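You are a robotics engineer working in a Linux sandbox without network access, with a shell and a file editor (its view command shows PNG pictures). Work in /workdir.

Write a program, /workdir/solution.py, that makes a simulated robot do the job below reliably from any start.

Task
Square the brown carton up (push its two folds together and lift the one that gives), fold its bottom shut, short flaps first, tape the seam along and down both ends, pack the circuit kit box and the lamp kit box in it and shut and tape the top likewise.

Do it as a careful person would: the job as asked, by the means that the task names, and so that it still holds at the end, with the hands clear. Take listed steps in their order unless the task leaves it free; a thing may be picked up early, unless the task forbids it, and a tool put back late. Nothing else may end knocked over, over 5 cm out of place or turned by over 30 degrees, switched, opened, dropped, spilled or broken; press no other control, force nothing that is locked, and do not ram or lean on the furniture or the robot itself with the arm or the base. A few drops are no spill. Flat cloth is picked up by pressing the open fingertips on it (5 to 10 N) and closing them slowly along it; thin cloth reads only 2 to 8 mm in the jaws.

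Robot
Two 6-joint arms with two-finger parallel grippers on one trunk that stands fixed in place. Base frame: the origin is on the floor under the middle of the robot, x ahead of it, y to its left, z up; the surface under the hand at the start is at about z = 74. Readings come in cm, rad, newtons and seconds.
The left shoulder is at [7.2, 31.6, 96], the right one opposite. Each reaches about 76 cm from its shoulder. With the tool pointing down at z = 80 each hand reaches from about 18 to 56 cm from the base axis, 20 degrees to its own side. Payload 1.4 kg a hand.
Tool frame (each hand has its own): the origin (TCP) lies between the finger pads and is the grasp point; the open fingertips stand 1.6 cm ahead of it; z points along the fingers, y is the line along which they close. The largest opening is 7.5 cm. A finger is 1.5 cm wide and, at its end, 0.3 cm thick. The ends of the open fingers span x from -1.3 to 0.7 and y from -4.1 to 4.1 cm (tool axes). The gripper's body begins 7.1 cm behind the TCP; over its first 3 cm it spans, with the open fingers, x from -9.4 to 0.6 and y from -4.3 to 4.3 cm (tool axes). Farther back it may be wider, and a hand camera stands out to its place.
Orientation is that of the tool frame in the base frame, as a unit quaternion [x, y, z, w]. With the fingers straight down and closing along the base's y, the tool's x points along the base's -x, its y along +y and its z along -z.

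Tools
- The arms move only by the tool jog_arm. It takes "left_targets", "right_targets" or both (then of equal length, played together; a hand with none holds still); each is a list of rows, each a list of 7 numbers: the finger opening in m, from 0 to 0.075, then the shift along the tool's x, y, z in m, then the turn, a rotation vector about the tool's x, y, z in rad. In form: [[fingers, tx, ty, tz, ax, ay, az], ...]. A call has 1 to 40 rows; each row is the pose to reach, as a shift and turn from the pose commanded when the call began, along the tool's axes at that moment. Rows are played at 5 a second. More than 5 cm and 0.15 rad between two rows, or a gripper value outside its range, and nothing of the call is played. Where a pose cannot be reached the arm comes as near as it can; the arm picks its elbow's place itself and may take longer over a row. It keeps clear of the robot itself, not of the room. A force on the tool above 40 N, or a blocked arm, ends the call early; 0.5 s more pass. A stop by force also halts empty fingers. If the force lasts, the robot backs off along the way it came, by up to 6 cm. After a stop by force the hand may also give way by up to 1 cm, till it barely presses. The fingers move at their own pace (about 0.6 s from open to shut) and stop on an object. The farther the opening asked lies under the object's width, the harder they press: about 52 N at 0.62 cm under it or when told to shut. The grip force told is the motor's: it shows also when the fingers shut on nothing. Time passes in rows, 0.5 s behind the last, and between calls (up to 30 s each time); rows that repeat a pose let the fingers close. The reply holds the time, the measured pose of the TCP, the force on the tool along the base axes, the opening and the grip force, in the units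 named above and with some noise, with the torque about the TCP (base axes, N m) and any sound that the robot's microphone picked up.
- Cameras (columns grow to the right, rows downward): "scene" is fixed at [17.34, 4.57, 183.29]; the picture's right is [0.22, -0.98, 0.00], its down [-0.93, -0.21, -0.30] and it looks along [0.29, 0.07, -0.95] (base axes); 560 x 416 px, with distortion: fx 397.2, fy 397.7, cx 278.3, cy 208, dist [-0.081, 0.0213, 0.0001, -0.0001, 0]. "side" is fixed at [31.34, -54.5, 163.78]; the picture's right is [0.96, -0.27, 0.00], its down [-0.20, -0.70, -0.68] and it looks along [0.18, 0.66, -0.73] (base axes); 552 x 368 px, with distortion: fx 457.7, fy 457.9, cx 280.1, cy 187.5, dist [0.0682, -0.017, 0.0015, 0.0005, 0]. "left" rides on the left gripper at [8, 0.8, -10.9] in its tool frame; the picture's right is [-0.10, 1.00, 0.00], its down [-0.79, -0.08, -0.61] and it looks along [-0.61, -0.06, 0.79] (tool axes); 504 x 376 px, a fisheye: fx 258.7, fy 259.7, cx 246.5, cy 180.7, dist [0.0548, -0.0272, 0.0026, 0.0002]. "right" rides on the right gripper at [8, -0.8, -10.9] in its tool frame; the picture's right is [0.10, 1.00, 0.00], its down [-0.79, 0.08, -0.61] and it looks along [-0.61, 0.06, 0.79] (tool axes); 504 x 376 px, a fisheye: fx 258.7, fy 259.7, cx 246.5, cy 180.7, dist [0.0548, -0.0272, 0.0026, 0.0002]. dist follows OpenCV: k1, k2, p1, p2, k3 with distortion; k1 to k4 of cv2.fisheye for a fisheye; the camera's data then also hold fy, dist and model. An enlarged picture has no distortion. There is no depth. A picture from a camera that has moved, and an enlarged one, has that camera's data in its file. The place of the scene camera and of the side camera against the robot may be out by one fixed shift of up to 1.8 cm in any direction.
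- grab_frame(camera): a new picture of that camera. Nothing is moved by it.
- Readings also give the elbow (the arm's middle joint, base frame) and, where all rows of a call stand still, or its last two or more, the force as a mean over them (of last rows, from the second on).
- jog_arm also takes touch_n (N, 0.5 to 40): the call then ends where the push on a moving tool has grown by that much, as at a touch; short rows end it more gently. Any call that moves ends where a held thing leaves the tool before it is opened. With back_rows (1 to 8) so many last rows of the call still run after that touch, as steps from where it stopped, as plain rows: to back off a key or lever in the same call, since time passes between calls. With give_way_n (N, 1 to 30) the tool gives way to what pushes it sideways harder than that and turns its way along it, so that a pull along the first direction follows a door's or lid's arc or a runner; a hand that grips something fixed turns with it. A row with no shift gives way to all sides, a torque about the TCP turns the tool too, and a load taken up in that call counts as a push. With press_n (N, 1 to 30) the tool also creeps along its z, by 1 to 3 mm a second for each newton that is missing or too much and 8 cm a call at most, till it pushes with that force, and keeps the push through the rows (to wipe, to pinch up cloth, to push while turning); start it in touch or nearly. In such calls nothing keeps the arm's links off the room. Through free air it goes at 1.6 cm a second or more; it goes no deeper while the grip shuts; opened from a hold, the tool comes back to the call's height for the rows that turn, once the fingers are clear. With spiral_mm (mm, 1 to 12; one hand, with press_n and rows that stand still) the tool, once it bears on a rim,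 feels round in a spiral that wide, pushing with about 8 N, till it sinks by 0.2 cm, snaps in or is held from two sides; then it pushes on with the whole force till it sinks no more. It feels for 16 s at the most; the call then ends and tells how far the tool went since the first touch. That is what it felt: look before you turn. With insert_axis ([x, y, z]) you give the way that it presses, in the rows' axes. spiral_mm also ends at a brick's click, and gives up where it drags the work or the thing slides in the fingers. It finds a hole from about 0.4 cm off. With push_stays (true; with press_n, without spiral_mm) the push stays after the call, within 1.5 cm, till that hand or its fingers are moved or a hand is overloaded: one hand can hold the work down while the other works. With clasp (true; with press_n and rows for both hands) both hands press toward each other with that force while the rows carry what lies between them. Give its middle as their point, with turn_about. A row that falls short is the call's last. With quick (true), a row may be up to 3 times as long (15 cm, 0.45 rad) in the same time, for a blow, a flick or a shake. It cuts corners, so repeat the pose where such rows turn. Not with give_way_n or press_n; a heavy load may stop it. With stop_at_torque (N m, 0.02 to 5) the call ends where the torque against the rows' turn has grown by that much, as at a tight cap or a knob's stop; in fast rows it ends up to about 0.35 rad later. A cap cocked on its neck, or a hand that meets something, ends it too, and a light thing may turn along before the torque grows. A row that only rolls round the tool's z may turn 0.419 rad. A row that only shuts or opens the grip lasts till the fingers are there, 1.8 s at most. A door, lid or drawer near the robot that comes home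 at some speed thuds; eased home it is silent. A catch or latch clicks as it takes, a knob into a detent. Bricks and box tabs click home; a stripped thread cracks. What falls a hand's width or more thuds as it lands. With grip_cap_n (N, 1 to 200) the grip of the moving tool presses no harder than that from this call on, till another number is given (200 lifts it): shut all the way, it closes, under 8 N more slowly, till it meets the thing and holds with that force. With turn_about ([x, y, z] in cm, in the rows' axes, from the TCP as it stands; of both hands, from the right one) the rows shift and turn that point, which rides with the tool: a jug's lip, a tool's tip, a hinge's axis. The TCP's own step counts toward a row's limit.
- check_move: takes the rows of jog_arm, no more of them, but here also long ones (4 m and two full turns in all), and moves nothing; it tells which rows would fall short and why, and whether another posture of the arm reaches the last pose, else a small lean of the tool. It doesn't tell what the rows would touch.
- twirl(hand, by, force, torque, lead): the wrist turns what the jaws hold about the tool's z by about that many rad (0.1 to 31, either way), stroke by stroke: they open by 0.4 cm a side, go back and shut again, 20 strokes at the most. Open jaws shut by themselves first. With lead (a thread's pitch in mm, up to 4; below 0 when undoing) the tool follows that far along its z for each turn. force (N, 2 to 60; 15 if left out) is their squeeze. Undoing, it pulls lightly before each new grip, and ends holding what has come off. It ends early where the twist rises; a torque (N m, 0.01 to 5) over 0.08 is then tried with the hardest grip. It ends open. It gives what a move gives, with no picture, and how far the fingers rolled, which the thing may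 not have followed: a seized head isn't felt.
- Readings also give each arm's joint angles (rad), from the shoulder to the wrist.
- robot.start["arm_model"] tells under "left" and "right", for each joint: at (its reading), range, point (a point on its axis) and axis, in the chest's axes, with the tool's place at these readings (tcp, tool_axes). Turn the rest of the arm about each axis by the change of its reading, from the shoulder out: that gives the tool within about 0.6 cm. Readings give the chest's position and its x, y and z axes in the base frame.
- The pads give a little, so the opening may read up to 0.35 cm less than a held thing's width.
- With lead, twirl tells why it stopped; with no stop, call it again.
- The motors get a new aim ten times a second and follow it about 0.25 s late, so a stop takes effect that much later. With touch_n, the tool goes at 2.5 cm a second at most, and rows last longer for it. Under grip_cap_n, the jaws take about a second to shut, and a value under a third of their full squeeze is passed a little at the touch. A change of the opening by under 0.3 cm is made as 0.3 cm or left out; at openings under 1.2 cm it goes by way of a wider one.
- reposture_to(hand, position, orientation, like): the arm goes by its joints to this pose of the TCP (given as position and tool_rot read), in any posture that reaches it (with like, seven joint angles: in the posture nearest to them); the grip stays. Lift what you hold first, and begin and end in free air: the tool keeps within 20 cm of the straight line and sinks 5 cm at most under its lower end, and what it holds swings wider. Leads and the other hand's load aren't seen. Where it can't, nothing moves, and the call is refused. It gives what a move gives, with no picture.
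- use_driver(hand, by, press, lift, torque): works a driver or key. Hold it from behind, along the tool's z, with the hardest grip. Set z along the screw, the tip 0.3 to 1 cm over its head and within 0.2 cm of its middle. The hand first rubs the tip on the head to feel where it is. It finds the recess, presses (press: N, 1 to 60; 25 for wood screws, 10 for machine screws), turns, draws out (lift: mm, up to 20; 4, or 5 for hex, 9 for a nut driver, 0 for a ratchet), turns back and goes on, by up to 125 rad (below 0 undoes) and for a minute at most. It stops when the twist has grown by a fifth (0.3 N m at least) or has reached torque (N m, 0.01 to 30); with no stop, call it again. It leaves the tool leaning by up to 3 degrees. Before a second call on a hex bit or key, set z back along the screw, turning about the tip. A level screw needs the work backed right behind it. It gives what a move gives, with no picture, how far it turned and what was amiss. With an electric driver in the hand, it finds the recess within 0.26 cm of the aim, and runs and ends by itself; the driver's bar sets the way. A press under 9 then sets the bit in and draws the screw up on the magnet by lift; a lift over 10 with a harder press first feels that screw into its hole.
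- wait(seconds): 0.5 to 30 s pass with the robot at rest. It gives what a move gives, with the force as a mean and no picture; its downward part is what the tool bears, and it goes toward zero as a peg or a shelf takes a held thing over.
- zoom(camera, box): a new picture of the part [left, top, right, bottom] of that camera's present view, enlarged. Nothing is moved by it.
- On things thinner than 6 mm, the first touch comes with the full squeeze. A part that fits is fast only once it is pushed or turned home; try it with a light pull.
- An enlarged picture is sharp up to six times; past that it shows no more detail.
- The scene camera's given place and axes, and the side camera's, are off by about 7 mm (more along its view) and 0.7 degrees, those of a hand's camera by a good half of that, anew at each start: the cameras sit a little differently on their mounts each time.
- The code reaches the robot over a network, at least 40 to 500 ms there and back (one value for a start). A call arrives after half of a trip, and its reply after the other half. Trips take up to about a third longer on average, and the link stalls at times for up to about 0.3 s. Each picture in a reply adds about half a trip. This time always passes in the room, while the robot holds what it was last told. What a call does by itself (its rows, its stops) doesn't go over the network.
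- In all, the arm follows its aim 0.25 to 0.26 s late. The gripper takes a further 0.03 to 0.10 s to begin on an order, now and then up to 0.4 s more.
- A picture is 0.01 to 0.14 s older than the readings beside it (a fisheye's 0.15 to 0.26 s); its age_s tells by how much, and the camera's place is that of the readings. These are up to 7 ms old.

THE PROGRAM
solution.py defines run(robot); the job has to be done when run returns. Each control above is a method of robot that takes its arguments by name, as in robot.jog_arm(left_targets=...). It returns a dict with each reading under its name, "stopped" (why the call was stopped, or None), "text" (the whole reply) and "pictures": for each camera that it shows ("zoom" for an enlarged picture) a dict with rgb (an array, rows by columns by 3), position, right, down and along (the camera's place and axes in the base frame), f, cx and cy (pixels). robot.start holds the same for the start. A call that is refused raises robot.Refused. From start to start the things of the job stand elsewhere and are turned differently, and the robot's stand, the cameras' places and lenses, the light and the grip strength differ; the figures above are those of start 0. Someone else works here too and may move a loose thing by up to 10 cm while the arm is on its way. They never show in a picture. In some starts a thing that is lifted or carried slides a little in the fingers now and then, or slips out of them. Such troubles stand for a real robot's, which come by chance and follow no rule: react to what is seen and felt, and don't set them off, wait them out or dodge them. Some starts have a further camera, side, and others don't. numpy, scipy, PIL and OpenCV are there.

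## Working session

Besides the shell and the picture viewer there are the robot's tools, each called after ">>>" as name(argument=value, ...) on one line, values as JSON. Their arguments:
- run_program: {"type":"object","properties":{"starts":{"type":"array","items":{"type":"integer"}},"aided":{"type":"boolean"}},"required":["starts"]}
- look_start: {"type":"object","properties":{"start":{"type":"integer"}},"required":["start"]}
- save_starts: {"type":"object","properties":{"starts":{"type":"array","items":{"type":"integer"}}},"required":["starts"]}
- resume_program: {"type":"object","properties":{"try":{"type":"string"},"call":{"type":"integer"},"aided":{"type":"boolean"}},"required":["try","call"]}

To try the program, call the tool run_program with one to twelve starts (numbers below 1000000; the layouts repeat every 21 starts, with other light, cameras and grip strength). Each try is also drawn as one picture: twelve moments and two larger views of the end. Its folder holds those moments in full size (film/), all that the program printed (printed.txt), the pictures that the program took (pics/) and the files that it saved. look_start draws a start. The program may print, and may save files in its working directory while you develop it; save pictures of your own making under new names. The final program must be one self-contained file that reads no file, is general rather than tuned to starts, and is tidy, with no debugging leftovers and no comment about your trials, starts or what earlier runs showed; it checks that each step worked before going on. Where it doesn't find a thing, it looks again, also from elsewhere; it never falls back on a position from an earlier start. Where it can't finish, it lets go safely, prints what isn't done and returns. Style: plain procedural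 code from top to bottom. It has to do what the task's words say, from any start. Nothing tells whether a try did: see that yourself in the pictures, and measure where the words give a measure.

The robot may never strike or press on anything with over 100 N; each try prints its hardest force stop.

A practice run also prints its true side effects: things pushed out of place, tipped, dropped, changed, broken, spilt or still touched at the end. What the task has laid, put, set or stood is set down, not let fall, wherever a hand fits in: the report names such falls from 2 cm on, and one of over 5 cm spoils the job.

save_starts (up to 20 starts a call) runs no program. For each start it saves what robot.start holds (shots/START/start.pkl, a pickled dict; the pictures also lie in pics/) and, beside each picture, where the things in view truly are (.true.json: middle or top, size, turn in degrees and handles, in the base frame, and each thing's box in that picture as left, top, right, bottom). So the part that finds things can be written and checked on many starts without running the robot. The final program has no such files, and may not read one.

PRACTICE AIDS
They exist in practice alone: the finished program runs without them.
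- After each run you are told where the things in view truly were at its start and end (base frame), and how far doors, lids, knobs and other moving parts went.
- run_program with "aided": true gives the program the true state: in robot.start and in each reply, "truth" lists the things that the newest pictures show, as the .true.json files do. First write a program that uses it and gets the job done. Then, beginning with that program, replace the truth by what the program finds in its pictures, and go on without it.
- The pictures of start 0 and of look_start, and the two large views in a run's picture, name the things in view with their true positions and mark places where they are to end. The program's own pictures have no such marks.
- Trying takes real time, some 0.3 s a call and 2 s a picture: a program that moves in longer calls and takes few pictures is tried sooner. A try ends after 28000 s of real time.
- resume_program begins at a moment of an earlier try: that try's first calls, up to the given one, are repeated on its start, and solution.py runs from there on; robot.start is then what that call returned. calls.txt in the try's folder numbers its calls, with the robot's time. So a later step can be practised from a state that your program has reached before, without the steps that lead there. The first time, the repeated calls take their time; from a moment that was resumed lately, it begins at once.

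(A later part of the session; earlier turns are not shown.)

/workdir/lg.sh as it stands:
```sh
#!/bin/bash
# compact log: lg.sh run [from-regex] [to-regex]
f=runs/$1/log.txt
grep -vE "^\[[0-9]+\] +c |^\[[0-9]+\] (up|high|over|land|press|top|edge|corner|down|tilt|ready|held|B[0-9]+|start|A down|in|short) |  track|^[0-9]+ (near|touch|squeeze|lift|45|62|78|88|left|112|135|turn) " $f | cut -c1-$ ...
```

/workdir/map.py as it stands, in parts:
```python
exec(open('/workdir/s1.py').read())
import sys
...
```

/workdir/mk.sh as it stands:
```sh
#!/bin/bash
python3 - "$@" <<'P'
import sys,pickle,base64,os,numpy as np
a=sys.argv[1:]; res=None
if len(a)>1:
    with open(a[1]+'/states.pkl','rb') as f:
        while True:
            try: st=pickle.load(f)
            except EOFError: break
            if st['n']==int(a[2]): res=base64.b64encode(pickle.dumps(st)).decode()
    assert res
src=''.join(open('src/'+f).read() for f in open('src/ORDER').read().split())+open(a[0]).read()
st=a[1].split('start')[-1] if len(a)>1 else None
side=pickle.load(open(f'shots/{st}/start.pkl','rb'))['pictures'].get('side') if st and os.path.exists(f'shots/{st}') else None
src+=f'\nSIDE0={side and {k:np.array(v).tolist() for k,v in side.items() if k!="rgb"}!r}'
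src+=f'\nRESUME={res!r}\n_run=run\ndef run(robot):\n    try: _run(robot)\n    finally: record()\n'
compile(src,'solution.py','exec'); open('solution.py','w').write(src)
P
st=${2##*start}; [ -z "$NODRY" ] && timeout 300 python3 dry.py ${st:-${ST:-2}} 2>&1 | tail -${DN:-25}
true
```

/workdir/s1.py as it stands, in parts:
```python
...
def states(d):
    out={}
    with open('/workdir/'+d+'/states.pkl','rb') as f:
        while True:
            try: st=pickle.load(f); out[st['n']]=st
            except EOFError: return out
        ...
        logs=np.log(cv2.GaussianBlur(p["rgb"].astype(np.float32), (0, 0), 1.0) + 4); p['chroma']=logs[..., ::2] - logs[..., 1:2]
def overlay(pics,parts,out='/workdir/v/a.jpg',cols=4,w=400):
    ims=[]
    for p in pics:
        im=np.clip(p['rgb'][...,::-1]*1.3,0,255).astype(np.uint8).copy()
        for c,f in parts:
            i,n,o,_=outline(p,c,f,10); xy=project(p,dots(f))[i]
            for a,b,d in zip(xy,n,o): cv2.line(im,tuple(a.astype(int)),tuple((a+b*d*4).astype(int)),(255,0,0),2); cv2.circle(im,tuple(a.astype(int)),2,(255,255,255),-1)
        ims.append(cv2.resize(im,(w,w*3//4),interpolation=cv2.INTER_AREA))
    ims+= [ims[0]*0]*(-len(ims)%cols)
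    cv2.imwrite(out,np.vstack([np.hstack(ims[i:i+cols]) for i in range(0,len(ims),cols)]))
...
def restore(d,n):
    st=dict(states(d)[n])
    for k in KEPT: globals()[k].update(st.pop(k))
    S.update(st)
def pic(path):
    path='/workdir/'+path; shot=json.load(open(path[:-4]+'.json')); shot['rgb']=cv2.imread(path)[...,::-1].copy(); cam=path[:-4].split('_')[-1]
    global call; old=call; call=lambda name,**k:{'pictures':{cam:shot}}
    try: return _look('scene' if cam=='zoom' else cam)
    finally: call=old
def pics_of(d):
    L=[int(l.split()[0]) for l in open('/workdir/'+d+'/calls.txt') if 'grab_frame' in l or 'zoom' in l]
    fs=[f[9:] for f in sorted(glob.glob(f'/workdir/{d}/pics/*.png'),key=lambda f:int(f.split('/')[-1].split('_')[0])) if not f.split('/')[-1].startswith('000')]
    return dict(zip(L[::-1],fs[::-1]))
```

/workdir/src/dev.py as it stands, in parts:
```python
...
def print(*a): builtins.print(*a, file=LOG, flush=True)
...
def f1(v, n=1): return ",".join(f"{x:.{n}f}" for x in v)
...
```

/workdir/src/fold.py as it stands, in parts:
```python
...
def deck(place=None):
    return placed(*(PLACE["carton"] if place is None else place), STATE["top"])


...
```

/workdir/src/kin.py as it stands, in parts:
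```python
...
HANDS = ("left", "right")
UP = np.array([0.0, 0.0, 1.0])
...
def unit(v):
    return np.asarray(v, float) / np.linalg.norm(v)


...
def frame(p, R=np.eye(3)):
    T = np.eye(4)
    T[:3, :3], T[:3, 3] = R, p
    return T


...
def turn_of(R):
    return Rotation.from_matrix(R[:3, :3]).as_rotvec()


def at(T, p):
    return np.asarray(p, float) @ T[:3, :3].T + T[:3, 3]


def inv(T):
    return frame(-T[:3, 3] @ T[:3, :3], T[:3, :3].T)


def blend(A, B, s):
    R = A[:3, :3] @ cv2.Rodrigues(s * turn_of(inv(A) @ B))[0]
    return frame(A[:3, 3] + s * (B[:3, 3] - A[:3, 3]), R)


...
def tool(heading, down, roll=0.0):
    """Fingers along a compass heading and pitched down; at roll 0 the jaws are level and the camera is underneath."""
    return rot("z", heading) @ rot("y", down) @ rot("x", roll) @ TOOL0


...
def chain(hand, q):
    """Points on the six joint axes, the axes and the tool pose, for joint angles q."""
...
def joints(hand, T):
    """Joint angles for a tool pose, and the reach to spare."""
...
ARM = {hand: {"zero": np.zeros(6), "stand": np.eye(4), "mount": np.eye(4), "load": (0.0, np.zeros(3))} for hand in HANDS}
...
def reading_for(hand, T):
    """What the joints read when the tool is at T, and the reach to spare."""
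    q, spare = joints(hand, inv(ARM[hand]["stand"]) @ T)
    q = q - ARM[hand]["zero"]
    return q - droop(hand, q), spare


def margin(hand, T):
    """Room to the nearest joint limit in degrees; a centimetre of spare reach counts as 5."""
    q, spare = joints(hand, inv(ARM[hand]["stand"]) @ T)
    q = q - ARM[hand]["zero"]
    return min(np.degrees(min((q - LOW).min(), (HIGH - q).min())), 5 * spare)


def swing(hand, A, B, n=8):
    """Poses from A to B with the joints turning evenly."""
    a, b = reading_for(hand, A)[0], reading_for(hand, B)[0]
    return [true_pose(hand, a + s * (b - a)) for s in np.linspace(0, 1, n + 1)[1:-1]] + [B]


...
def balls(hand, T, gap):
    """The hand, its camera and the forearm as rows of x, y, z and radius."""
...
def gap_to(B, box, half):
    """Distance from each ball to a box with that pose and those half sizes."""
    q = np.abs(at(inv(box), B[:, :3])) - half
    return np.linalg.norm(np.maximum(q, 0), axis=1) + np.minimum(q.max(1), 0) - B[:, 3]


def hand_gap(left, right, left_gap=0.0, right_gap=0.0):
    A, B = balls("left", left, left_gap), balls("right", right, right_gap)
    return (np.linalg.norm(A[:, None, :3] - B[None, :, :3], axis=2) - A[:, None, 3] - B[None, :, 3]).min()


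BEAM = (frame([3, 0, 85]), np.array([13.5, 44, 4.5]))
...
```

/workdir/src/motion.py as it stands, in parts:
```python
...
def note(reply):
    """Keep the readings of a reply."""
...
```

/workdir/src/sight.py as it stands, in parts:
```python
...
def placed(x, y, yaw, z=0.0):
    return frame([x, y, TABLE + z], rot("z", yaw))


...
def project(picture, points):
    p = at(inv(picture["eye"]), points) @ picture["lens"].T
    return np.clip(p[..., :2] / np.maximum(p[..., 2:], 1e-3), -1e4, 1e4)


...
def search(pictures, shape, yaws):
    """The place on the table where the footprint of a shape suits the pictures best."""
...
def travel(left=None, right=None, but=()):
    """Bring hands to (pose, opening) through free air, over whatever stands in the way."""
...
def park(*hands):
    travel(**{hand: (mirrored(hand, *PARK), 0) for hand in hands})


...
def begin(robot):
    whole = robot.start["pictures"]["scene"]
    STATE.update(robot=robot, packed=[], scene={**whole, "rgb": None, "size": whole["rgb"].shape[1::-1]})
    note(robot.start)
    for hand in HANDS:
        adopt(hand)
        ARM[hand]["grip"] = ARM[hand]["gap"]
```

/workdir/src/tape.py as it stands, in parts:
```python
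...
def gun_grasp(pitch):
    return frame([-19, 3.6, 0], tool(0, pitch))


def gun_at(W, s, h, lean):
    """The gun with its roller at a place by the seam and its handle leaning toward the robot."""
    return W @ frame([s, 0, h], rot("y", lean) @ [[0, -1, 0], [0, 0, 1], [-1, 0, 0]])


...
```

```bash
cd /workdir && echo "-- 8"; cut -c1-130 runs/084_start8/log.txt | head -60; for s in 9 11; do echo "-- $s"; W=110 ./lg.sh 084_start$s | grep -E "^tube|tape|!!|STOP|DROP|heard|shift|took|gun pitch"; done
```

```text
-- 8
==== [0] find the things
[39] calibrated -0.7,0.4,-0.5,-1.0,0.9,-0.1 -0.5,0.5,-0.0,-1.3,1.1,1.2 55.3,12.2,-24.7 44.2,34.7,-5.6 50.8,45.3,-23.2 67.7,-27.3,-
==== [39] square the carton up
square at 55.2,12.3,-24.7 -> 46.0,6.0,-79.0 margin 7
shift circuit kit box left 44.2,34.7,-5.6 -> 42.0,-6.0,-45.0 margin 18 h 2.5 p 85
  locate ['purple'] 5.00,5.00,15.00 0.0
  confirm circuit kit box None 0.07,0.34,0.30
[47] gripped L 39.1,35.6,77.9 e0.2,0.1,-0.0/0 F2,0,3 g4.7 
[48] carried L 38.1,-2.1,79.4 e-0.0,-0.0,0.3/0 F0,0,0 g4.7 
drag ((-14, -9, 20), (0, 3, 0)) margin 2
!! [73] right margin 42.9 clear -0.2 [21. 48. 81. 27. 10.  1.]
!! [74] right margin 44.3 clear 0.2 [22. 50. 82. 23.  9.  2.]
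78 near L -18.68,-1.88,0.48 R 19.29,-1.89,0.93 d 37.97 F -3,1,6 6,1,3
79 touch L -18.34,-1.87,0.52 R 19.01,-1.78,0.88 d 37.35 F -17,-4,15 14,6,3
80 squeeze L -18.15,-1.95,0.61 R 18.51,-1.56,0.96 d 36.66 F -26,-0,15 25,-1,1
[80]  c 48.4,5.6,74.7 y-66 t0 wall - 2 b(lrfb) 0 0 0 -0 t(lrfb) 0 - 0 0
[81] STOP stopped in row 11 (right hand): the arm was blocked (hand on something outside); the commanded pose is now the measured 
81 lift L -18.31,-1.81,0.59 R 19.12,-1.23,3.44 d 37.54 F -8,1,4 6,1,-1
[81]  c 48.6,5.7,75.9 y-66 t2 wall - 8 b(lrfb) 0 0 0 -0 t(lrfb) 0 - 0 0
82 lift L -18.47,-1.80,0.60 R 16.41,-0.88,7.63 d 35.59 F -17,1,8 24,1,8
[82]  c 48.3,6.7,78.1 y-65 t0 wall - 30 b(lrfb) 0 -0 0 -0 t(lrfb) 0 - 0 0
83 45 L -18.95,-1.68,0.51 R 14.46,-0.79,10.49 F -10,-1,9 14,-1,8
[83]  c 47.9,8.0,79.6 y-65 t0 wall - 44 b(lrfb) 0 -0 0 -0 t(lrfb) 0 - 0 0
84 62 L -19.14,-1.62,0.39 R 10.24,-0.89,13.58 F -13,-3,15 9,-5,12
[84]  c 46.9,10.1,81.2 y-65 t0 wall - 65 b(lrfb) 0 -0 0 -0 t(lrfb) 0 - 0 0
85 78 L -19.53,-1.54,-0.03 R 4.99,-1.00,15.14 F -1,-3,10 4,-5,4
[85]  c 45.7,12.8,81.9 y-65 t0 wall - 86 b(lrfb) 0 -0 0 -0 t(lrfb) 0 - 0 0
86 88 L -19.58,-1.48,0.02 R 1.81,-1.40,14.79 F -2,-3,6 2,-3,10
[86]  c 45.0,14.3,81.8 y-65 t1 wall - 100 b(lrfb) 0 -0 0 -0 t(lrfb) 0 - 0 0
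87 left L -38.96,0.06,18.89 R 1.72,-1.43,14.81 F 0,1,-2 -1,2,12
[87]  c 44.9,14.4,81.8 y-65 t0 wall - 99 b(lrfb) 0 -0 0 -0 t(lrfb) 0 - 0 0
88 112 L -38.86,-0.30,18.78 R -3.98,-3.71,12.90 F 0,0,-3 -1,4,4
[88]  c 43.7,17.0,80.6 y-65 t0 wall - 124 b(lrfb) 0 -0 1 -0 t(lrfb) 0 - 0 0
89 135 L -38.87,-0.27,18.82 R -8.32,-3.45,10.72 F -1,0,-3 7,-7,16
[89]  c 43.4,19.9,79.7 y-65 t0 wall - 135 b(lrfb) 0 -0 1 -0 t(lrfb) 0 - 0 0
[91] end c 46.2,15.3,81.8 y-64 t0 wall - 89 b(lrfb) 0 -0 1 -0 t(lrfb) 0 - 0 0
tube 46.0,15.9,-64.3,88.3 0.10,0.11,0.50,0.73 0.96
==== [93] stand it bottom up
fold at 42.0,12.0,-95.0 margin 6.4
[95] at flap R 39.1,8.3,90.0 e-0.1,0.2,0.7/2 F-2,-3,3 g4.0 
[96] pinch R 39.4,8.1,95.3 e0.2,-0.0,-0.0/1 F0,0,-4 g0.3 
[96]  c 44.2,14.5,84.9 y-63 t16 wall - 88 b(lrfb) 0 - - -2 t(lrfb) 0 - - 0
[99] turned R 48.9,7.2,97.2 e-0.4,-0.1,-0.6/2 F8,4,1 g0.3 
[99]  c 41.4,11.5,87.5 y-95 t90 wall - 88 b(lrfb) 0 - - -2 t(lrfb) 0 - - 0
==== [102] fold the bottom shut
flaps 41.5,11.7,-96.7,-0.5,0.0 0.12,0.10,0.70,1.27,10.00 0.86
[103]  c 41.6,11.6,86.6 y-96 t90 wall 88 88 b(lrfb) 0 -0 1 -1 t(lrfb) 0 -0 1 0
[106] short L 42.5,20.7,96.3 e0.4,0.5,-0.6/1 F-8,4,1 g0.0 R 40.6,3.2,97.6 e0.1,-0.4,0.5/1 F-5,-9,1 g0.0 
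[106]  c 40.2,12.8,86.6 y-68 t90 wall 38 38 b(lrfb) 6 8 -3 -5 t(lrfb) 0 -0 -1 -0
[107] short L 41.5,18.4,93.9 e-0.5,0.0,0.5/2 F-3,10,18 g0.0 R 41.1,5.8,94.3 e0.4,0.3,0.7/2 F0,-7,10 g0.0 
[107]  c 41.7,12.9,86.6 y-63 t90 wall 14 14 b(lrfb) 10 6 -9 -6 t(lrfb) 0 -0 -6 -2
[108] STOP stopped in row 6 (left hand): the force on the tool passed its limit at 50 N (the readings are from after the stop); th
[108] short L 42.2,18.5,93.4 e0.0,0.0,0.0/0 F-5,9,11 g0.0 R 41.6,5.3,92.2 e0.6,-0.5,-0.2/3 F-3,-8,2 g0.0 
[108]  c 42.6,13.2,86.6 y-63 t90 wall 12 12 b(lrfb) 11 3 -11 -11 t(lrfb) 0 -2 -2 3
[111] down L 42.6,17.6,93.4 e0.6,-0.8,0.3/3 F0,2,5 g0.0 R 50.8,4.9,95.9 e1.4,0.4,1.3/4 F-7,-8,8 g7.5 
[111]  c 44.4,12.9,86.7 y-54 t91 wall 2 2 b(lrfb) 12 7 -12 -7 t(lrfb) -0 -4 -1 4
[112] pinched L 43.5,18.8,92.8 e1.5,0.4,-0.3/4 F2,3,4 g0.0 R 46.5,4.3,90.6 e-0.2,-0.5,-2.4/8 F3,3,0 g1.0 
[112]  c 48.2,19.0,86.2 y-66 t44 wall 2 2 b(lrfb) 0 3 -0 -2 t(lrfb) -0 2 1 -2
tape at 40.8,-8.3,-172.0,54.0 margin -0.6
[117] swung R 35.2,-15.3,93.0 e0.0,-0.0,0.1/1 F-2,-6,-0 g0.9 
-- 9
shift circuit kit box left 49.5,18.3,-15.5 -> 33.0,21.0,-43.4 margin 17 h 2.5 p 85
tube 47.4,-0.6,-92.2,87.9 0.11,0.14,0.55,0.69 0.81
tape at 42.2,-10.8,-176.0,54.0 margin 12.0
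==== [134] tape the bottom
gun pitch 66 margin 9.7
  confirm tape gun 0.09,0.13,0.28 -0.02,0.20,0.86
[182] heard snap
  tape 0.56,0.54,0.53,0.55,0.54,0.56,0.53,0.55,0.51,0.51,0.48
  tape 0.27,0.25,0.26,0.26,0.26
  tape 0.70,0.66,0.62,0.61,0.60
tape at 43.5,-13.3,-172.0,54.0 margin 9.9
==== [302] tape the top
gun pitch 48 margin 10.3
  confirm tape gun 0.09,0.11,0.31 -0.23,-0.09,0.06
[351] heard snap
  tape 0.48,0.49,0.50,0.56,0.55,0.54,0.55,0.54,0.51,0.52,0.53
  tape 0.27,0.24,0.22,0.23,0.30
  tape 0.61,0.60,0.59,0.59,0.58
-- 11
tube 47.9,11.1,-101.1,4.1 0.08,0.16,0.33,2.00 0.85
tube 49.2,12.6,-103.2,4.2 0.09,0.16,0.35,1.94 0.87
tube 47.4,8.3,-97.4,88.7 0.09,0.12,0.50,0.67 0.96
tape at 39.9,-8.8,-172.0,60.0 margin 11.9
==== [189] tape the bottom
gun pitch 57 margin 12.0
  confirm tape gun 0.05,0.08,0.12 -0.08,-0.02,0.97
[237] heard snap
  tape 0.57,0.57,0.56,0.56,0.57,0.56,0.57,0.56,0.53,0.54,0.52
  tape 0.25,0.26,0.28,0.29,0.30
  tape 0.71,0.66,0.64,0.61,0.55
tape at 40.8,-8.3,-164.0,54.0 margin 9.1
==== [359] tape the top
gun pitch 54 margin 9.0
  confirm tape gun 0.12,0.08,0.24 0.00,-0.11,0.79
[410] heard snap
  tape 0.55,0.55,0.56,0.56,0.55,0.54,0.53,0.53,0.52,0.50,0.49
  tape 0.32,0.26,0.26,0.29,0.28
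  tape 0.55,0.53,0.49,0.49,0.50
```

```bash
cd /workdir && cat > t1.py <<'E'
exec(open('/workdir/s1.py').read())
out=[]
for d,lo,hi in (('runs/084_start10',156,176),('runs/084_start10',362,400),('runs/084_start13',355,372),('runs/084_start9',352,380)):
    M=pics_of(d)
    for n in sorted(M):
        if lo<=n<=hi and 'left' in M[n]:
            restore(d,n); p=pic(M[n]); e=-1 if at(inv(deck()),p['eye'][:3,3])[0]<0 else 1
            g=np.array([[(11.2*e,y,h) for y in np.arange(-9,9,.06)] for h in np.arange(2,-9,-.06)])
            im=cv2.remap(p['rgb'],project(p,at(deck(),g)).astype(np.float32),None,cv2.INTER_LINEAR)
            im=np.clip(im*1.5,0,255).astype(np.uint8); cv2.putText(im,f'{d[-2:]} {n} {e}',(3,14),0,.5,(255,255,255)); out.append(im[...,::-1])
cv2.imwrite('/workdir/v/a.jpg',np.vstack([np.hstack(out[i:i+4]) for i in range(0,8,4)]))
E
python3 t1.py
```

```text
(no output)
```

View /workdir/v/a.jpg

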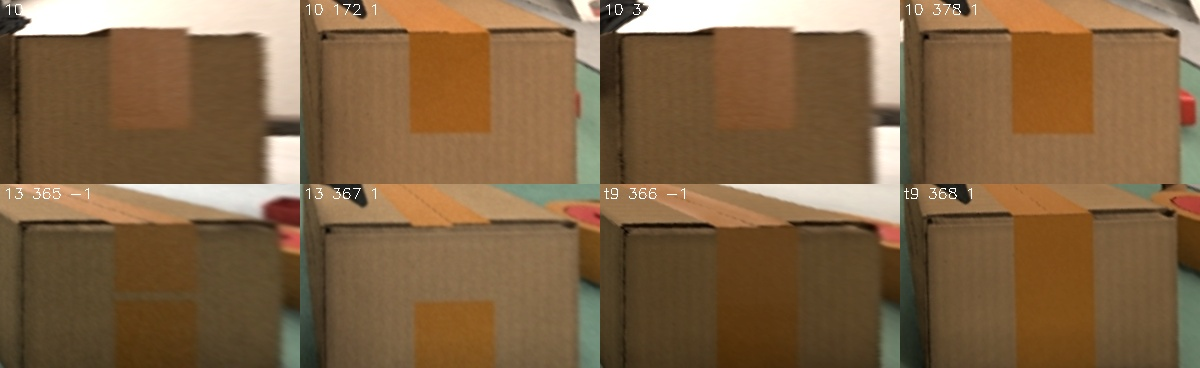

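```bash
cd /workdir && cat > t1.py <<'E'
exec(open('/workdir/s1.py').read())
for d in sorted(glob.glob('/workdir/runs/08[34]_*')):
    d=d[9:]; M=pics_of(d); St=states(d); o=[]
    for n in sorted(M):
        if 'left' in M[n] and St[n].get('step') in (4,7):
            restore(d,n); p=pic(M[n]); c=at(inv(deck()),p['eye'][:3,3]); e=-1 if c[0]<0 else 1
            if abs(c[2])>15: continue
            def ch(offs):
                pts=at(deck(), [[(11.2*e, y, h) for y in offs] for h in (-1,-1.7,-2.4,-3.1)])
                return np.median(cv2.remap(p["chroma"], project(p, pts).astype(np.float32), None, cv2.INTER_LINEAR),axis=(0,1))
            o.append(f"{e:+d}:{f1(ch([-.9,-.5,.5,.9])-ch([-6,-5,-4.5,4.5,5,6]),2)}")
    if o: print(d[5:],*o)
E
python3 t1.py; sed -n '/tape the top/,/  tape /p' runs/084_start13/log.txt | grep -E "roller|L " | sed -n '1,2p;14,40p' | cut -c1-120
```

```text
083_start0 -1:-0.00,0.00 +1:-0.00,0.01 -1:0.17,-0.33 +1:0.22,-0.65 -1:0.17,-0.38 +1:0.23,-0.55
083_start2 -1:0.18,-0.35 +1:0.23,-0.68 -1:0.17,-0.38 +1:0.21,-0.53
083_start3 -1:0.17,-0.30 +1:0.23,-0.62 -1:0.17,-0.35 +1:0.22,-0.52
083_start5 -1:0.17,-0.32 +1:0.23,-0.62
084_start10 -1:0.07,0.03 +1:0.24,-0.66 -1:0.10,-0.02 +1:0.23,-0.64 -1:0.12,-0.06 +1:0.24,-0.64 -1:0.10,-0.00 +1:0.23,-0.64
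084_start11 -1:0.16,-0.30 +1:0.23,-0.67 -1:0.16,-0.29 +1:0.22,-0.53
084_start13 -1:0.17,-0.29 +1:0.23,-0.63 -1:0.16,-0.26 +1:-0.00,0.01
084_start9 -1:0.16,-0.26 +1:0.23,-0.66 -1:0.15,-0.25 +1:0.22,-0.60
[299] held L 37.4,-13.2,85.5 e-0.0,-0.1,-0.8/0 F-0,-2,10 g4.8 
[312] ready roller true -13.3,0.4,-4.1 l16 read -13.4,-0.0,-4.1 l17 F5,-0,-6 dc0.0,0.2 z79.2 y18 
[329] top roller true 1.5,-0.1,0.9 l43 read 2.0,-0.0,0.5 l42 F-2,0,3 dc-0.1,0.2 z79.2 y18 rip, rip
[331] top roller true 6.4,-0.2,0.9 l46 read 6.8,0.2,0.5 l45 F-2,2,3 dc-0.1,0.2 z79.2 y18 rip, rip
[334] held roller true 6.6,-0.3,0.8 l46 read 7.0,0.2,0.5 l45 F-2,0,3 dc-0.1,0.2 z79.2 y18 
[334]  L 44.0,-9.7,84.1 e-0.6,0.7,-1.6/3 F-5,6,22 g0.0 
[335] edge roller true 9.5,-0.0,0.8 l49 read 9.9,0.6,0.5 l48 F-2,-0,3 dc-0.1,0.2 z79.2 y18 rip, rip
[337] corner roller true 12.4,-0.7,1.7 l55 read 12.8,-0.3,1.2 l53 F-1,-1,-4 dc0.0,0.2 z79.2 y18 
[339] corner roller true 12.5,-0.7,0.6 l55 read 12.9,-0.4,0.3 l54 F-0,-1,-3 dc0.0,0.2 z79.2 y18 
[340] press -4.0 roller true 12.1,-0.8,0.1 l56 read 12.5,-0.7,-0.3 l55 F2,-1,-1 dc0.0,0.2 z79.2 y18 
[341] press -7.0 roller true 12.1,-0.8,0.1 l56 read 12.5,-0.7,-0.3 l55 F2,-1,-2 dc0.0,0.2 z79.2 y18 
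[342] press -9.0 roller true 12.1,-0.8,0.1 l56 read 12.5,-0.7,-0.3 l55 F2,-1,-2 dc0.0,0.2 z79.2 y18 
[343] press -11.0 roller true 11.9,-0.7,0.2 l56 read 12.1,-0.3,-0.1 l55 F2,-1,1 dc0.0,0.2 z79.2 y18 
[344] press -13.0 roller true 11.8,-1.2,0.3 l56 read 12.1,-1.0,-0.0 l55 F3,-0,-2 dc-0.0,0.2 z79.2 y18 
[345] down roller true 11.8,-2.5,0.3 l57 read 12.0,-2.1,-0.2 l56 F6,-1,8 dc-0.0,0.2 z79.2 y18 
[346] down roller true 11.9,-4.1,0.2 l54 read 12.0,-3.5,-0.3 l54 F11,-1,16 dc-0.0,0.2 z79.2 y18 
[347] tilt roller true 15.6,1.5,-7.1 l37 read 15.8,1.8,-7.2 l36 F3,-1,-6 dc-0.0,0.2 z79.2 y18 
[348] tilt roller true 17.7,-0.2,-6.0 l31 read 17.9,-0.2,-6.1 l30 F1,-1,-6 dc-0.0,0.2 z79.2 y18 
[349] tilt roller true 18.7,-1.9,-3.8 l27 read 19.1,-1.8,-3.9 l26 F2,-2,-7 dc-0.0,0.2 z79.2 y18 
[350] tilt roller true 16.5,-0.5,-1.4 l29 read 16.6,-0.3,-1.5 l29 F1,0,-6 dc-0.0,0.2 z79.2 y18 
```

```bash
cd /workdir && cat > t1.py <<'E'
exec(open('/workdir/s1.py').read())
d='runs/084_start13'; St=states(d)
for n in (335,337,338,339,340,344,346,347,378,379,380,388,390,403,405):
    restore(d,n); a=ARM['right']; o=[]
    for T in (a['sent'],a['read']):
        B=balls('right',T,a['grip']); g=gap_to(B,*BEAM); i=g.argmin(); o.append(f"ball{i} {f1(B[i])} gap {g[i]:.1f}")
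    print(n,*o,'q',f1(np.degrees(a['q']),0),'d',f1(a['read'][:3,3]-a['sent'][:3,3]),'hands',round(hand_gap(ARM['left']['sent'],a['sent'],0,2),1))
print(len(B))
E
python3 t1.py; grep -n "def check" -A14 old/*.py e*.py | head -30
```

```text
335 ball20 21.0,-30.1,100.6,1.5 gap 10.5 ball20 21.6,-30.2,101.0,1.5 gap 11.1 q -15,-45,148,54,54,47 d 0.5,-0.1,0.2 hands 15.6
337 ball20 17.8,-30.8,100.3,1.5 gap 9.4 ball20 17.4,-31.3,99.6,1.5 gap 8.7 q -33,-46,150,79,62,13 d -0.3,-0.4,-1.4 hands 18.3
338 ball20 17.5,-31.0,98.0,1.5 gap 7.1 ball20 17.2,-31.3,98.6,1.5 gap 7.6 q -34,-46,153,78,62,11 d -0.3,-0.2,-0.0 hands 17.2
339 ball20 17.4,-31.1,95.4,1.5 gap 4.4 ball20 17.2,-31.3,98.6,1.5 gap 7.6 q -34,-46,153,78,62,10 d -0.3,-0.1,2.8 hands 16.0
340 ball20 18.2,-31.1,93.2,1.5 gap 2.6 ball20 17.3,-31.0,97.6,1.5 gap 6.7 q -33,-47,156,74,63,13 d -0.8,0.1,4.4 hands 14.5
344 ball23 15.9,-29.8,91.8,1.5 gap 0.8 ball20 17.7,-30.8,97.6,1.5 gap 6.7 q -32,-47,156,72,64,16 d -1.1,1.2,6.9 hands 13.9
346 ball23 16.4,-30.4,89.9,1.5 gap -1.1 ball20 18.3,-29.7,96.7,1.5 gap 5.9 q -25,-46,158,64,67,27 d -1.6,3.1,10.5 hands 13.1
347 ball23 17.8,-30.4,91.0,1.5 gap 0.5 ball0 19.4,-19.0,94.1,0.6 gap 4.8 q -19,-41,155,58,48,41 d -1.6,1.4,6.4 hands 12.3
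378 ball36 28.4,-35.9,98.3,4.0 gap 10.8 ball36 25.3,-29.5,98.1,4.0 gap 8.3 q 2,17,154,-51,1,-6 d -5.1,12.3,-4.1 hands 12.3
379 ball36 27.9,-35.7,92.1,4.0 gap 7.7 ball36 23.9,-29.2,92.3,4.0 gap 3.9 q 3,36,157,-80,1,-6 d -4.1,13.0,-1.0 hands 12.3
380 ball36 30.3,-36.4,94.5,4.0 gap 10.7 ball36 26.6,-29.3,94.1,4.0 gap 7.0 q 2,30,151,-57,1,-5 d -5.5,12.9,-3.3 hands 12.3
388 ball36 28.9,-39.4,99.2,4.0 gap 11.7 ball36 26.6,-32.7,98.4,4.0 gap 9.5 q -8,18,151,-44,18,-20 d -4.7,12.4,-4.4 hands 15.5
390 ball36 30.3,-39.9,95.2,4.0 gap 10.9 ball36 27.6,-32.7,94.6,4.0 gap 8.2 q -7,30,149,-61,19,-19 d -1.0,11.9,1.2 hands 15.5
403 ball36 20.1,-30.0,96.9,4.0 gap 4.2 ball34 18.1,-29.8,84.6,1.7 gap -0.1 q 8,-5,161,-13,-13,2 d -5.2,5.0,0.5 hands 7.0
405 ball36 19.2,-30.1,91.7,4.0 gap -0.5 ball34 18.2,-29.8,84.7,1.7 gap -0.0 q 8,-5,161,-13,-13,2 d -3.3,5.0,6.7 hands 9.2
41
```

```bash
cd /workdir && grep -rhoiE ".{60}(fell short|fall short|falls short|not be reached|out of reach|as near as|keeps clear|too near|robot itself).{120}" runs/*/log.txt runs/*/printed.txt | cut -c1-260 | sed 's/[0-9.-]\+/N/g' | sort | uniq -c | sort -rn | head -8; head -c 1500 runs/084_start13/calls.txt | tail -3; ls runs/084_start13
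```

```text
      1 nd would fall short', 'truth', 'pictures'] right hand would fall short: row N, N, N, N, N, N, N, N, N, N, N, N, N, N, N, N, N, N, N, N, N, N, N, N, N, N, N, N, N, N (ro
      1 nd would fall short', 'truth', 'pictures'] right hand would fall short: row N, N, N, N, N, N, N, N, N, N, N, N, N, N, N, N, N, N, N (row N: the arm would meet the robot's
      1 nd would fall short', 'truth', 'pictures'] right hand would fall short: row N, N, N, N, N, N, N, N, N, N, N, N, N, N, N, N, N, N (row N: the arm would meet the robot's bod
      1 nd would fall short', 'truth', 'pictures'] right hand would fall short: row N, N, N, N, N, N, N, N, N, N, N, N, N (row N: the arm would meet the robot's body; short by N cm a
      1 nd would fall short', 'truth', 'pictures'] right hand would fall short: row N, N, N, N, N, N, N, N (row N: the arm would meet the robot's body; short by N cm and N rad; no clear
      1 nd would fall short', 'truth', 'pictures'] right hand would fall short: row N, N (row N: the arm would meet the robot's body; short by N cm and N rad; no clear posture reaches the las
82 180.2 s jog_arm
83 181.4 s jog_arm
84 calls.txt
film
film.png
log.txt
pics
printed.txt
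solution.py
states.pkl
```

```bash
cd /workdir && cat > e54.py <<'E'

def run(robot):
    begin(robot); park(*HANDS)
    rng = np.random.default_rng(1); out = []
    def row(A, T, g): D = inv(A) @ T; return [g / 100, *(D[:3, 3] / 100).tolist(), *turn_of(D).tolist()]
    def ok(T): return margin("right", T) > 4
    tries = 0
    while len(out) < 420 and tries < 200000:
        tries += 1; kind = len(out) % 3
        if kind == 0:
            W = placed(rng.uniform(36, 46), rng.uniform(-24, -4), rng.uniform(-192, -158), rng.choice([10.7, 17.8]))
            T = gun_at(W, 12.5, rng.uniform(-5, 1.5), rng.uniform(38, 56)) @ gun_grasp(rng.uniform(33, 76)); g = 2.2
            d = unit(W[:3, 0] + rng.normal(0, .4, 3))
        else:
            T = frame([rng.uniform(20, 45), rng.uniform(-60, 10), rng.uniform(77, 104)], tool(rng.uniform(-70, 130), rng.uniform(20, 90), rng.choice([0, rng.uniform(-110, 110)]))); g = rng.choice([0, 5, 7.5])
            d = unit(np.array([-1, 0, 0]) + rng.normal(0, .4, 3))
        def room_(T):
            B = balls("right", T, g); return min(gap_to(B, *BEAM).min(), (np.linalg.norm(B[:35, :3] - [7, -30, 96], axis=1) - B[:35, 3]).min() - 5)
        ss = np.arange(-14, 14, .35); r = [room_(frame(s * d) @ T) for s in ss[::4]]
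        k = next((4 * i for i, v in enumerate(r) if v < 7), None)
        if not k or k < 4: continue
        Ts = [frame((ss[k - 4] + .35 * i) * d) @ T for i in range(32)]
        if not all(ok(t) for t in Ts[::3]) or room_(Ts[-1]) > 1: continue
        A = ARM["right"]["sent"]; pre = swing("right", A, frame(8 * UP) @ Ts[0], 6) if ok(frame(8 * UP) @ Ts[0]) else swing("right", A, Ts[0], 6)
        try: r = robot.check_move(right_targets=[row(A, t, g) for t in pre + Ts])
        except robot.Refused as e: continue
        out.append((g, Ts, r["text"]))
    pickle.dump(out, open("samples.pkl", "wb"))
    W = placed(42.2, -10.8, -162, 10.7); T = gun_at(W, 9, 3, 54) @ gun_grasp(36)
    travel(right=(T, 2.2))
    for T2 in (gun_at(W, 13, -5, 54) @ gun_grasp(36), gun_at(W, 13, -5, 54) @ gun_grasp(36), T):
        A = ARM["right"]["sent"]; S2 = chain("right", reading_for("right", T2)[0])[2]
        r = robot.jog_arm(right_targets=[row(A, blend(A, S2, s), 2.2) for s in np.linspace(.1, 1, 10)]); note(r); ARM["right"]["sent"] = S2
        print([k for k in r if "left" not in k], r["text"][:1500], f1(ARM["right"]["read"][:3, 3] - S2[:3, 3]))
E
NODRY=1 ./mk.sh e54.py
```

```text
(no output)
```

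>>> run_program(starts=[2], aided=true)

```text
start 2: the program ran to its end; ended at 102 s after 425 calls; force stops 0; side effects: none; picture: runs/085_start2/film.png
truly, at the start (base frame, cm): brown carton middle [48.0, 4.7, 74.2], turned -104.0 degrees; circuit kit box middle [49.1, 32.3, 77.2], turned 18.0 degrees; brown carton inside top [43.6, 5.8, 81.8], turned -104.0 degrees; lamp kit box middle [45.8, 46.6, 77.2], turned -130.0 degrees; red tape gun middle [54.0, -29.7, 76.9], turned 16.0 degrees; brown carton right bottom flap middle [35.2, -11.1, 74.4], turned to -0.0 degrees (shut 90.0, open 0.0); brown carton right wall middle [43.4, -13.2, 74.4], turned to 2.0 degrees (shut 90.0, open 0.0); brown carton back bottom flap middle [35.7, -7.6, 75.1], turned to 0.0 degrees (shut 90.0, open 0.0); brown carton back wall middle [44.3, -9.8, 75.1], turned to 178.0 degrees (shut 90.0, open 0.0); brown carton back top flap middle [52.9, -12.0, 75.1], turned to 0.0 degrees (shut 90.0, open 0.0); scrap tray middle [56.5, -63.0, 75.5], turned -90.0 degrees
truly, at the end (base frame, cm): brown carton middle [48.0, 4.7, 74.2], turned -104.0 degrees; circuit kit box middle [49.1, 32.3, 77.2], turned 18.0 degrees; brown carton inside top [43.6, 5.8, 81.8], turned -104.0 degrees; lamp kit box middle [45.8, 46.6, 77.2], turned -130.0 degrees; brown carton right bottom flap middle [35.2, -11.1, 74.4], turned to -0.0 degrees (shut 90.0, open 0.0); brown carton back bottom flap middle [35.7, -7.6, 75.1], turned to 0.0 degrees (shut 90.0, open 0.0); brown carton back wall middle [44.3, -9.8, 75.1], turned to 178.0 degrees (shut 90.0, open 0.0); brown carton front bottom flap middle [39.3, 6.9, 74.2], turned to 0.0 degrees (shut 90.0, open 0.0); brown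 carton back top flap middle [52.9, -12.0, 75.1], turned to 0.0 degrees (shut 90.0, open 0.0); brown carton left bottom flap middle [40.6, 10.2, 74.8], turned to 0.0 degrees (shut 90.0, open 0.0)
truly, parts that move: brown carton right bottom flap turns from 90 (shut) to 0 (open) degrees: -0 at the start, -0 to -0 on the way, -0 at the end; brown carton right wall turns from 90 (shut) to 0 (open) degrees: 2 at the start, 2 to 2 on the way, 2 at the end; brown carton back bottom flap turns from 90 (shut) to 0 (open) degrees: 0 at the start, 0 to 0 on the way, 0 at the end; brown carton back wall turns from 90 (shut) to 0 (open) degrees: 178 at the start, 178 to 178 on the way, 178 at the end; brown carton back top flap turns from 90 (shut) to 0 (open) degrees: 0 at the start, 0 to 0 on the way, 0 at the end; brown carton front bottom flap turns from 90 (shut) to 0 (open) degrees: 0 at the start, 0 to 0 on the way, 0 at the end; brown carton left bottom flap turns from 90 (shut) to 0 (open) degrees: 0 at the start, 0 to 0 on the way, 0 at the end
```

```bash
cd /workdir && cut -c1-1300 runs/085_start2/log.txt | tail -3 | head -2; cat > t1.py <<'E'
exec(open('/workdir/s1.py').read())
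import collections
out=pickle.load(open('/workdir/runs/085_start2/samples.pkl','rb'))
print(out[0][2][:500]); c=collections.Counter()
for g,Ts,t in out:
    m=re.search(r"\(row (\d+): ([^;]*);",t); c[m.group(2) if m else 'none']+=1
print(c)
E
python3 t1.py
```

```text
right joints allow a turn about the tool's z of: [1.047, -1.396]
chest position: [-0.01, -0.01, 96.0]
right hand would fall short: row 19, 20, 21, 22, 23, 24, 25, 26, 27, 28, 29, 30, 31, 32, 33, 34, 35, 36, 37, 38 (row 19: the arm would meet the robot's body; short by 0.4 cm and 0.0 rad; no clear posture reaches the last pose from here; it does with the tool turned by [-0.401, 0.035, 0.349] rad about the base axes)
Counter({"the arm would meet the robot's body": 210, 'none': 210})
```

```bash
cd /workdir && grep -vE "^(left|chest|right joints|right_joint|right_elbow|right_ft|right_grip|right_finger|right_tool)" runs/085_start2/log.txt | cut -c1-420; cat > t1.py <<'E'
exec(open('/workdir/s1.py').read())
out=pickle.load(open('/workdir/runs/085_start2/samples.pkl','rb'))
D=[]
for g,Ts,t in out:
    m=re.search(r"short: row ([\d, ]+)",t); rows=[int(x) for x in m.group(1).replace(',',' ').split()] if m else []
    if rows and rows[0]<=7: continue
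    k=rows[0]-7 if rows else None
    D.append((g,Ts[k] if rows else Ts[-1],bool(rows)))
pickle.dump(D,open('/workdir/v/keep.pkl','wb'))
print(len(D),sum(d[2] for d in D))
rows=[]
for g,T,hit in D:
    B=balls('right',T,g); gb=gap_to(B,*BEAM); gs=np.linalg.norm(B[:35,:3]-[6,-30,96],axis=1)-B[:35,3]
    rows.append((hit,gb.min(),gb.argmin(),gs.min(),gs.argmin(),*B[gs.argmin(),:3],*B[gb.argmin(),:3],*np.degrees(joints('right',T)[0])))
R=np.array(rows); H=R[R[:,0]==1]; N=R[R[:,0]==0]
print('hit beam gap pct',np.percentile(H[:,1],[0,10,25,50,75,90,100])); print('nohit',np.percentile(N[:,1],[0,10,25,50,75,90,100]))
np.set_printoptions(precision=1,linewidth=170)
print(H[np.argsort(-H[:,1])][:60:3,1:])
E
python3 t1.py
```

```text
['stopped', 'text', 't', 'right_position', 'right_tool_rot', 'right_force', 'right_ft_torque', 'right_finger_gap', 'right_gripper_force', 'right_joint angles', 'right_elbow', 'right hand out of reach, approached as far as the arm can', "right joints allow a turn about the tool's z of", 'chest position', 'chest axes', 'truth', 'pictures'] t: 96.2
right_position: [17.6, -18.93, 94.46]
right_force: [0.5, 2.1, 1.4]
right hand out of reach, approached as far as the arm can: row 10 (row 10: the arm would meet the robot's body; short by 0.6 cm and 0.0 rad)
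['stopped', 'text', 't', 'right_position', 'right_tool_rot', 'right_force', 'right_mean force', 'right_ft_torque', 'right_finger_gap', 'right_gripper_force', 'right_joint angles', 'right_elbow', "right joints allow a turn about the tool's z of", 'chest position', 'chest axes', 'truth', 'pictures'] t: 98.8
right_position: [17.59, -18.93, 94.44]
right_force: [1.1, 0.6, 1.9]
right_mean force: [0.4, 1.6, 1.79]
['stopped', 'text', 't', 'right_position', 'right_tool_rot', 'right_force', 'right_ft_torque', 'right_finger_gap', 'right_gripper_force', 'right_joint angles', 'right_elbow', "right joints allow a turn about the tool's z of", 'chest position', 'chest axes', 'truth', 'pictures'] t: 101.6
right_position: [21.04, -17.51, 102.54]
right_force: [-1.1, -1.1, -2.0]
420 210
hit beam gap pct [-3.07 -1.32 -0.37  1.79  4.53  5.84 10.48]
nohit [-3.48 -2.43 -1.77 -0.73  0.61  4.68  7.93]
[[ 10.5   0.    4.9  34.    5.7 -28.  102.3  17.4 -38.1 100.5  11.1 -62.4 135.5  68.5 -29.9  27.9]
 [  8.1   1.   10.9  34.   11.6 -30.4 107.3  21.2 -27.4  97.1 -41.8  -8.1 136.5  78.6  53.9  -2. ]
 [  7.2  34.    6.5  34.   13.9 -30.4  98.4  13.9 -30.4  98.4 -13.9 -45.9 144.3  39.4 -16.5  17.4]
 [  6.9   2.    6.3  34.   13.2 -32.4  98.4  23.9 -35.5  92.1  -7.9 -21.3 140.4  46.    0.7  -2.7]
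 [  6.4  26.    9.3  34.   14.5 -32.  102.8  21.4 -32.8  95.7 -30.1  15.3 133.2  78.2  63.6 -18.6]
 [  6.   20.    7.7  26.   14.2 -31.  100.1  18.4 -35.8  96.8 -46.  -22.5 147.5  78.5  57.1   4.8]
 [  5.9  20.   10.9  26.   17.8 -31.7  99.4  22.  -34.8  94.4 -36.2   2.  140.5  81.9  62.5  -0.9]
 [  5.8  35.   11.   34.   14.9 -30.6 105.   25.3 -41.9  92.7 -31.6  15.1 139.5  77.7  72.6  -8.1]
 [  5.5  26.   10.2  34.   14.4 -27.1 103.8  19.9 -25.6  95.6  -7.9  15.7 138.5  74.8  70.5  -9. ]
 [  5.3  20.    7.6  26.   14.1 -28.9 100.   18.8 -32.5  95.9 -32.6 -18.3 148.   80.   57.4   6.1]
 [  5.3   0.    7.   26.   13.7 -30.9  99.3  18.6 -23.5  95.  -44.1 -26.7 148.7  75.1  52.4   6.8]
 [  5.2  20.    5.   29.   11.5 -28.1 101.7  12.3 -27.5  96.2 -27.3 -67.3 160.1  77.1  64.8  57.8]
 [  5.2  20.    5.2  29.   11.6 -27.5 101.7  12.9 -27.5  96.2 -16.2 -68.5 159.8  73.1  58.9  55.1]
 [  5.    0.    8.1  26.   15.3 -30.3  98.4  18.9 -21.8  94.6 -34.6 -17.3 148.   71.3  55.4   6.6]
 [  4.9  23.   10.3  34.   13.3 -28.4 105.4  20.6 -30.3  94.4 -26.4   6.3 144.5  72.3  68.9   0.6]
 [  4.8  23.    7.6  34.   10.8 -26.6 103.2  20.6 -29.   94.3 -23.1  -4.4 150.4  60.1  73.3   4.2]
 [  4.7  20.    5.1  30.   11.6 -28.7 102.1  11.9 -23.   95.7   7.  -63.6 163.8  63.4  73.5  61.9]
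 [  4.6  20.    6.6  26.   13.3 -29.9  99.5  17.2 -34.5  95.5 -43.4 -22.8 150.4  78.2  54.8   9.1]
 [  4.5  20.    8.7  26.   15.2 -26.9  99.   20.3 -28.7  94.2 -17.   -6.6 147.   77.9  61.8   3.8]
 [  4.4  20.    5.3  30.   11.6 -31.3 102.2  15.4 -27.8  95.4 -18.3 -70.1 164.7  56.8  63.5  65.1]]
```

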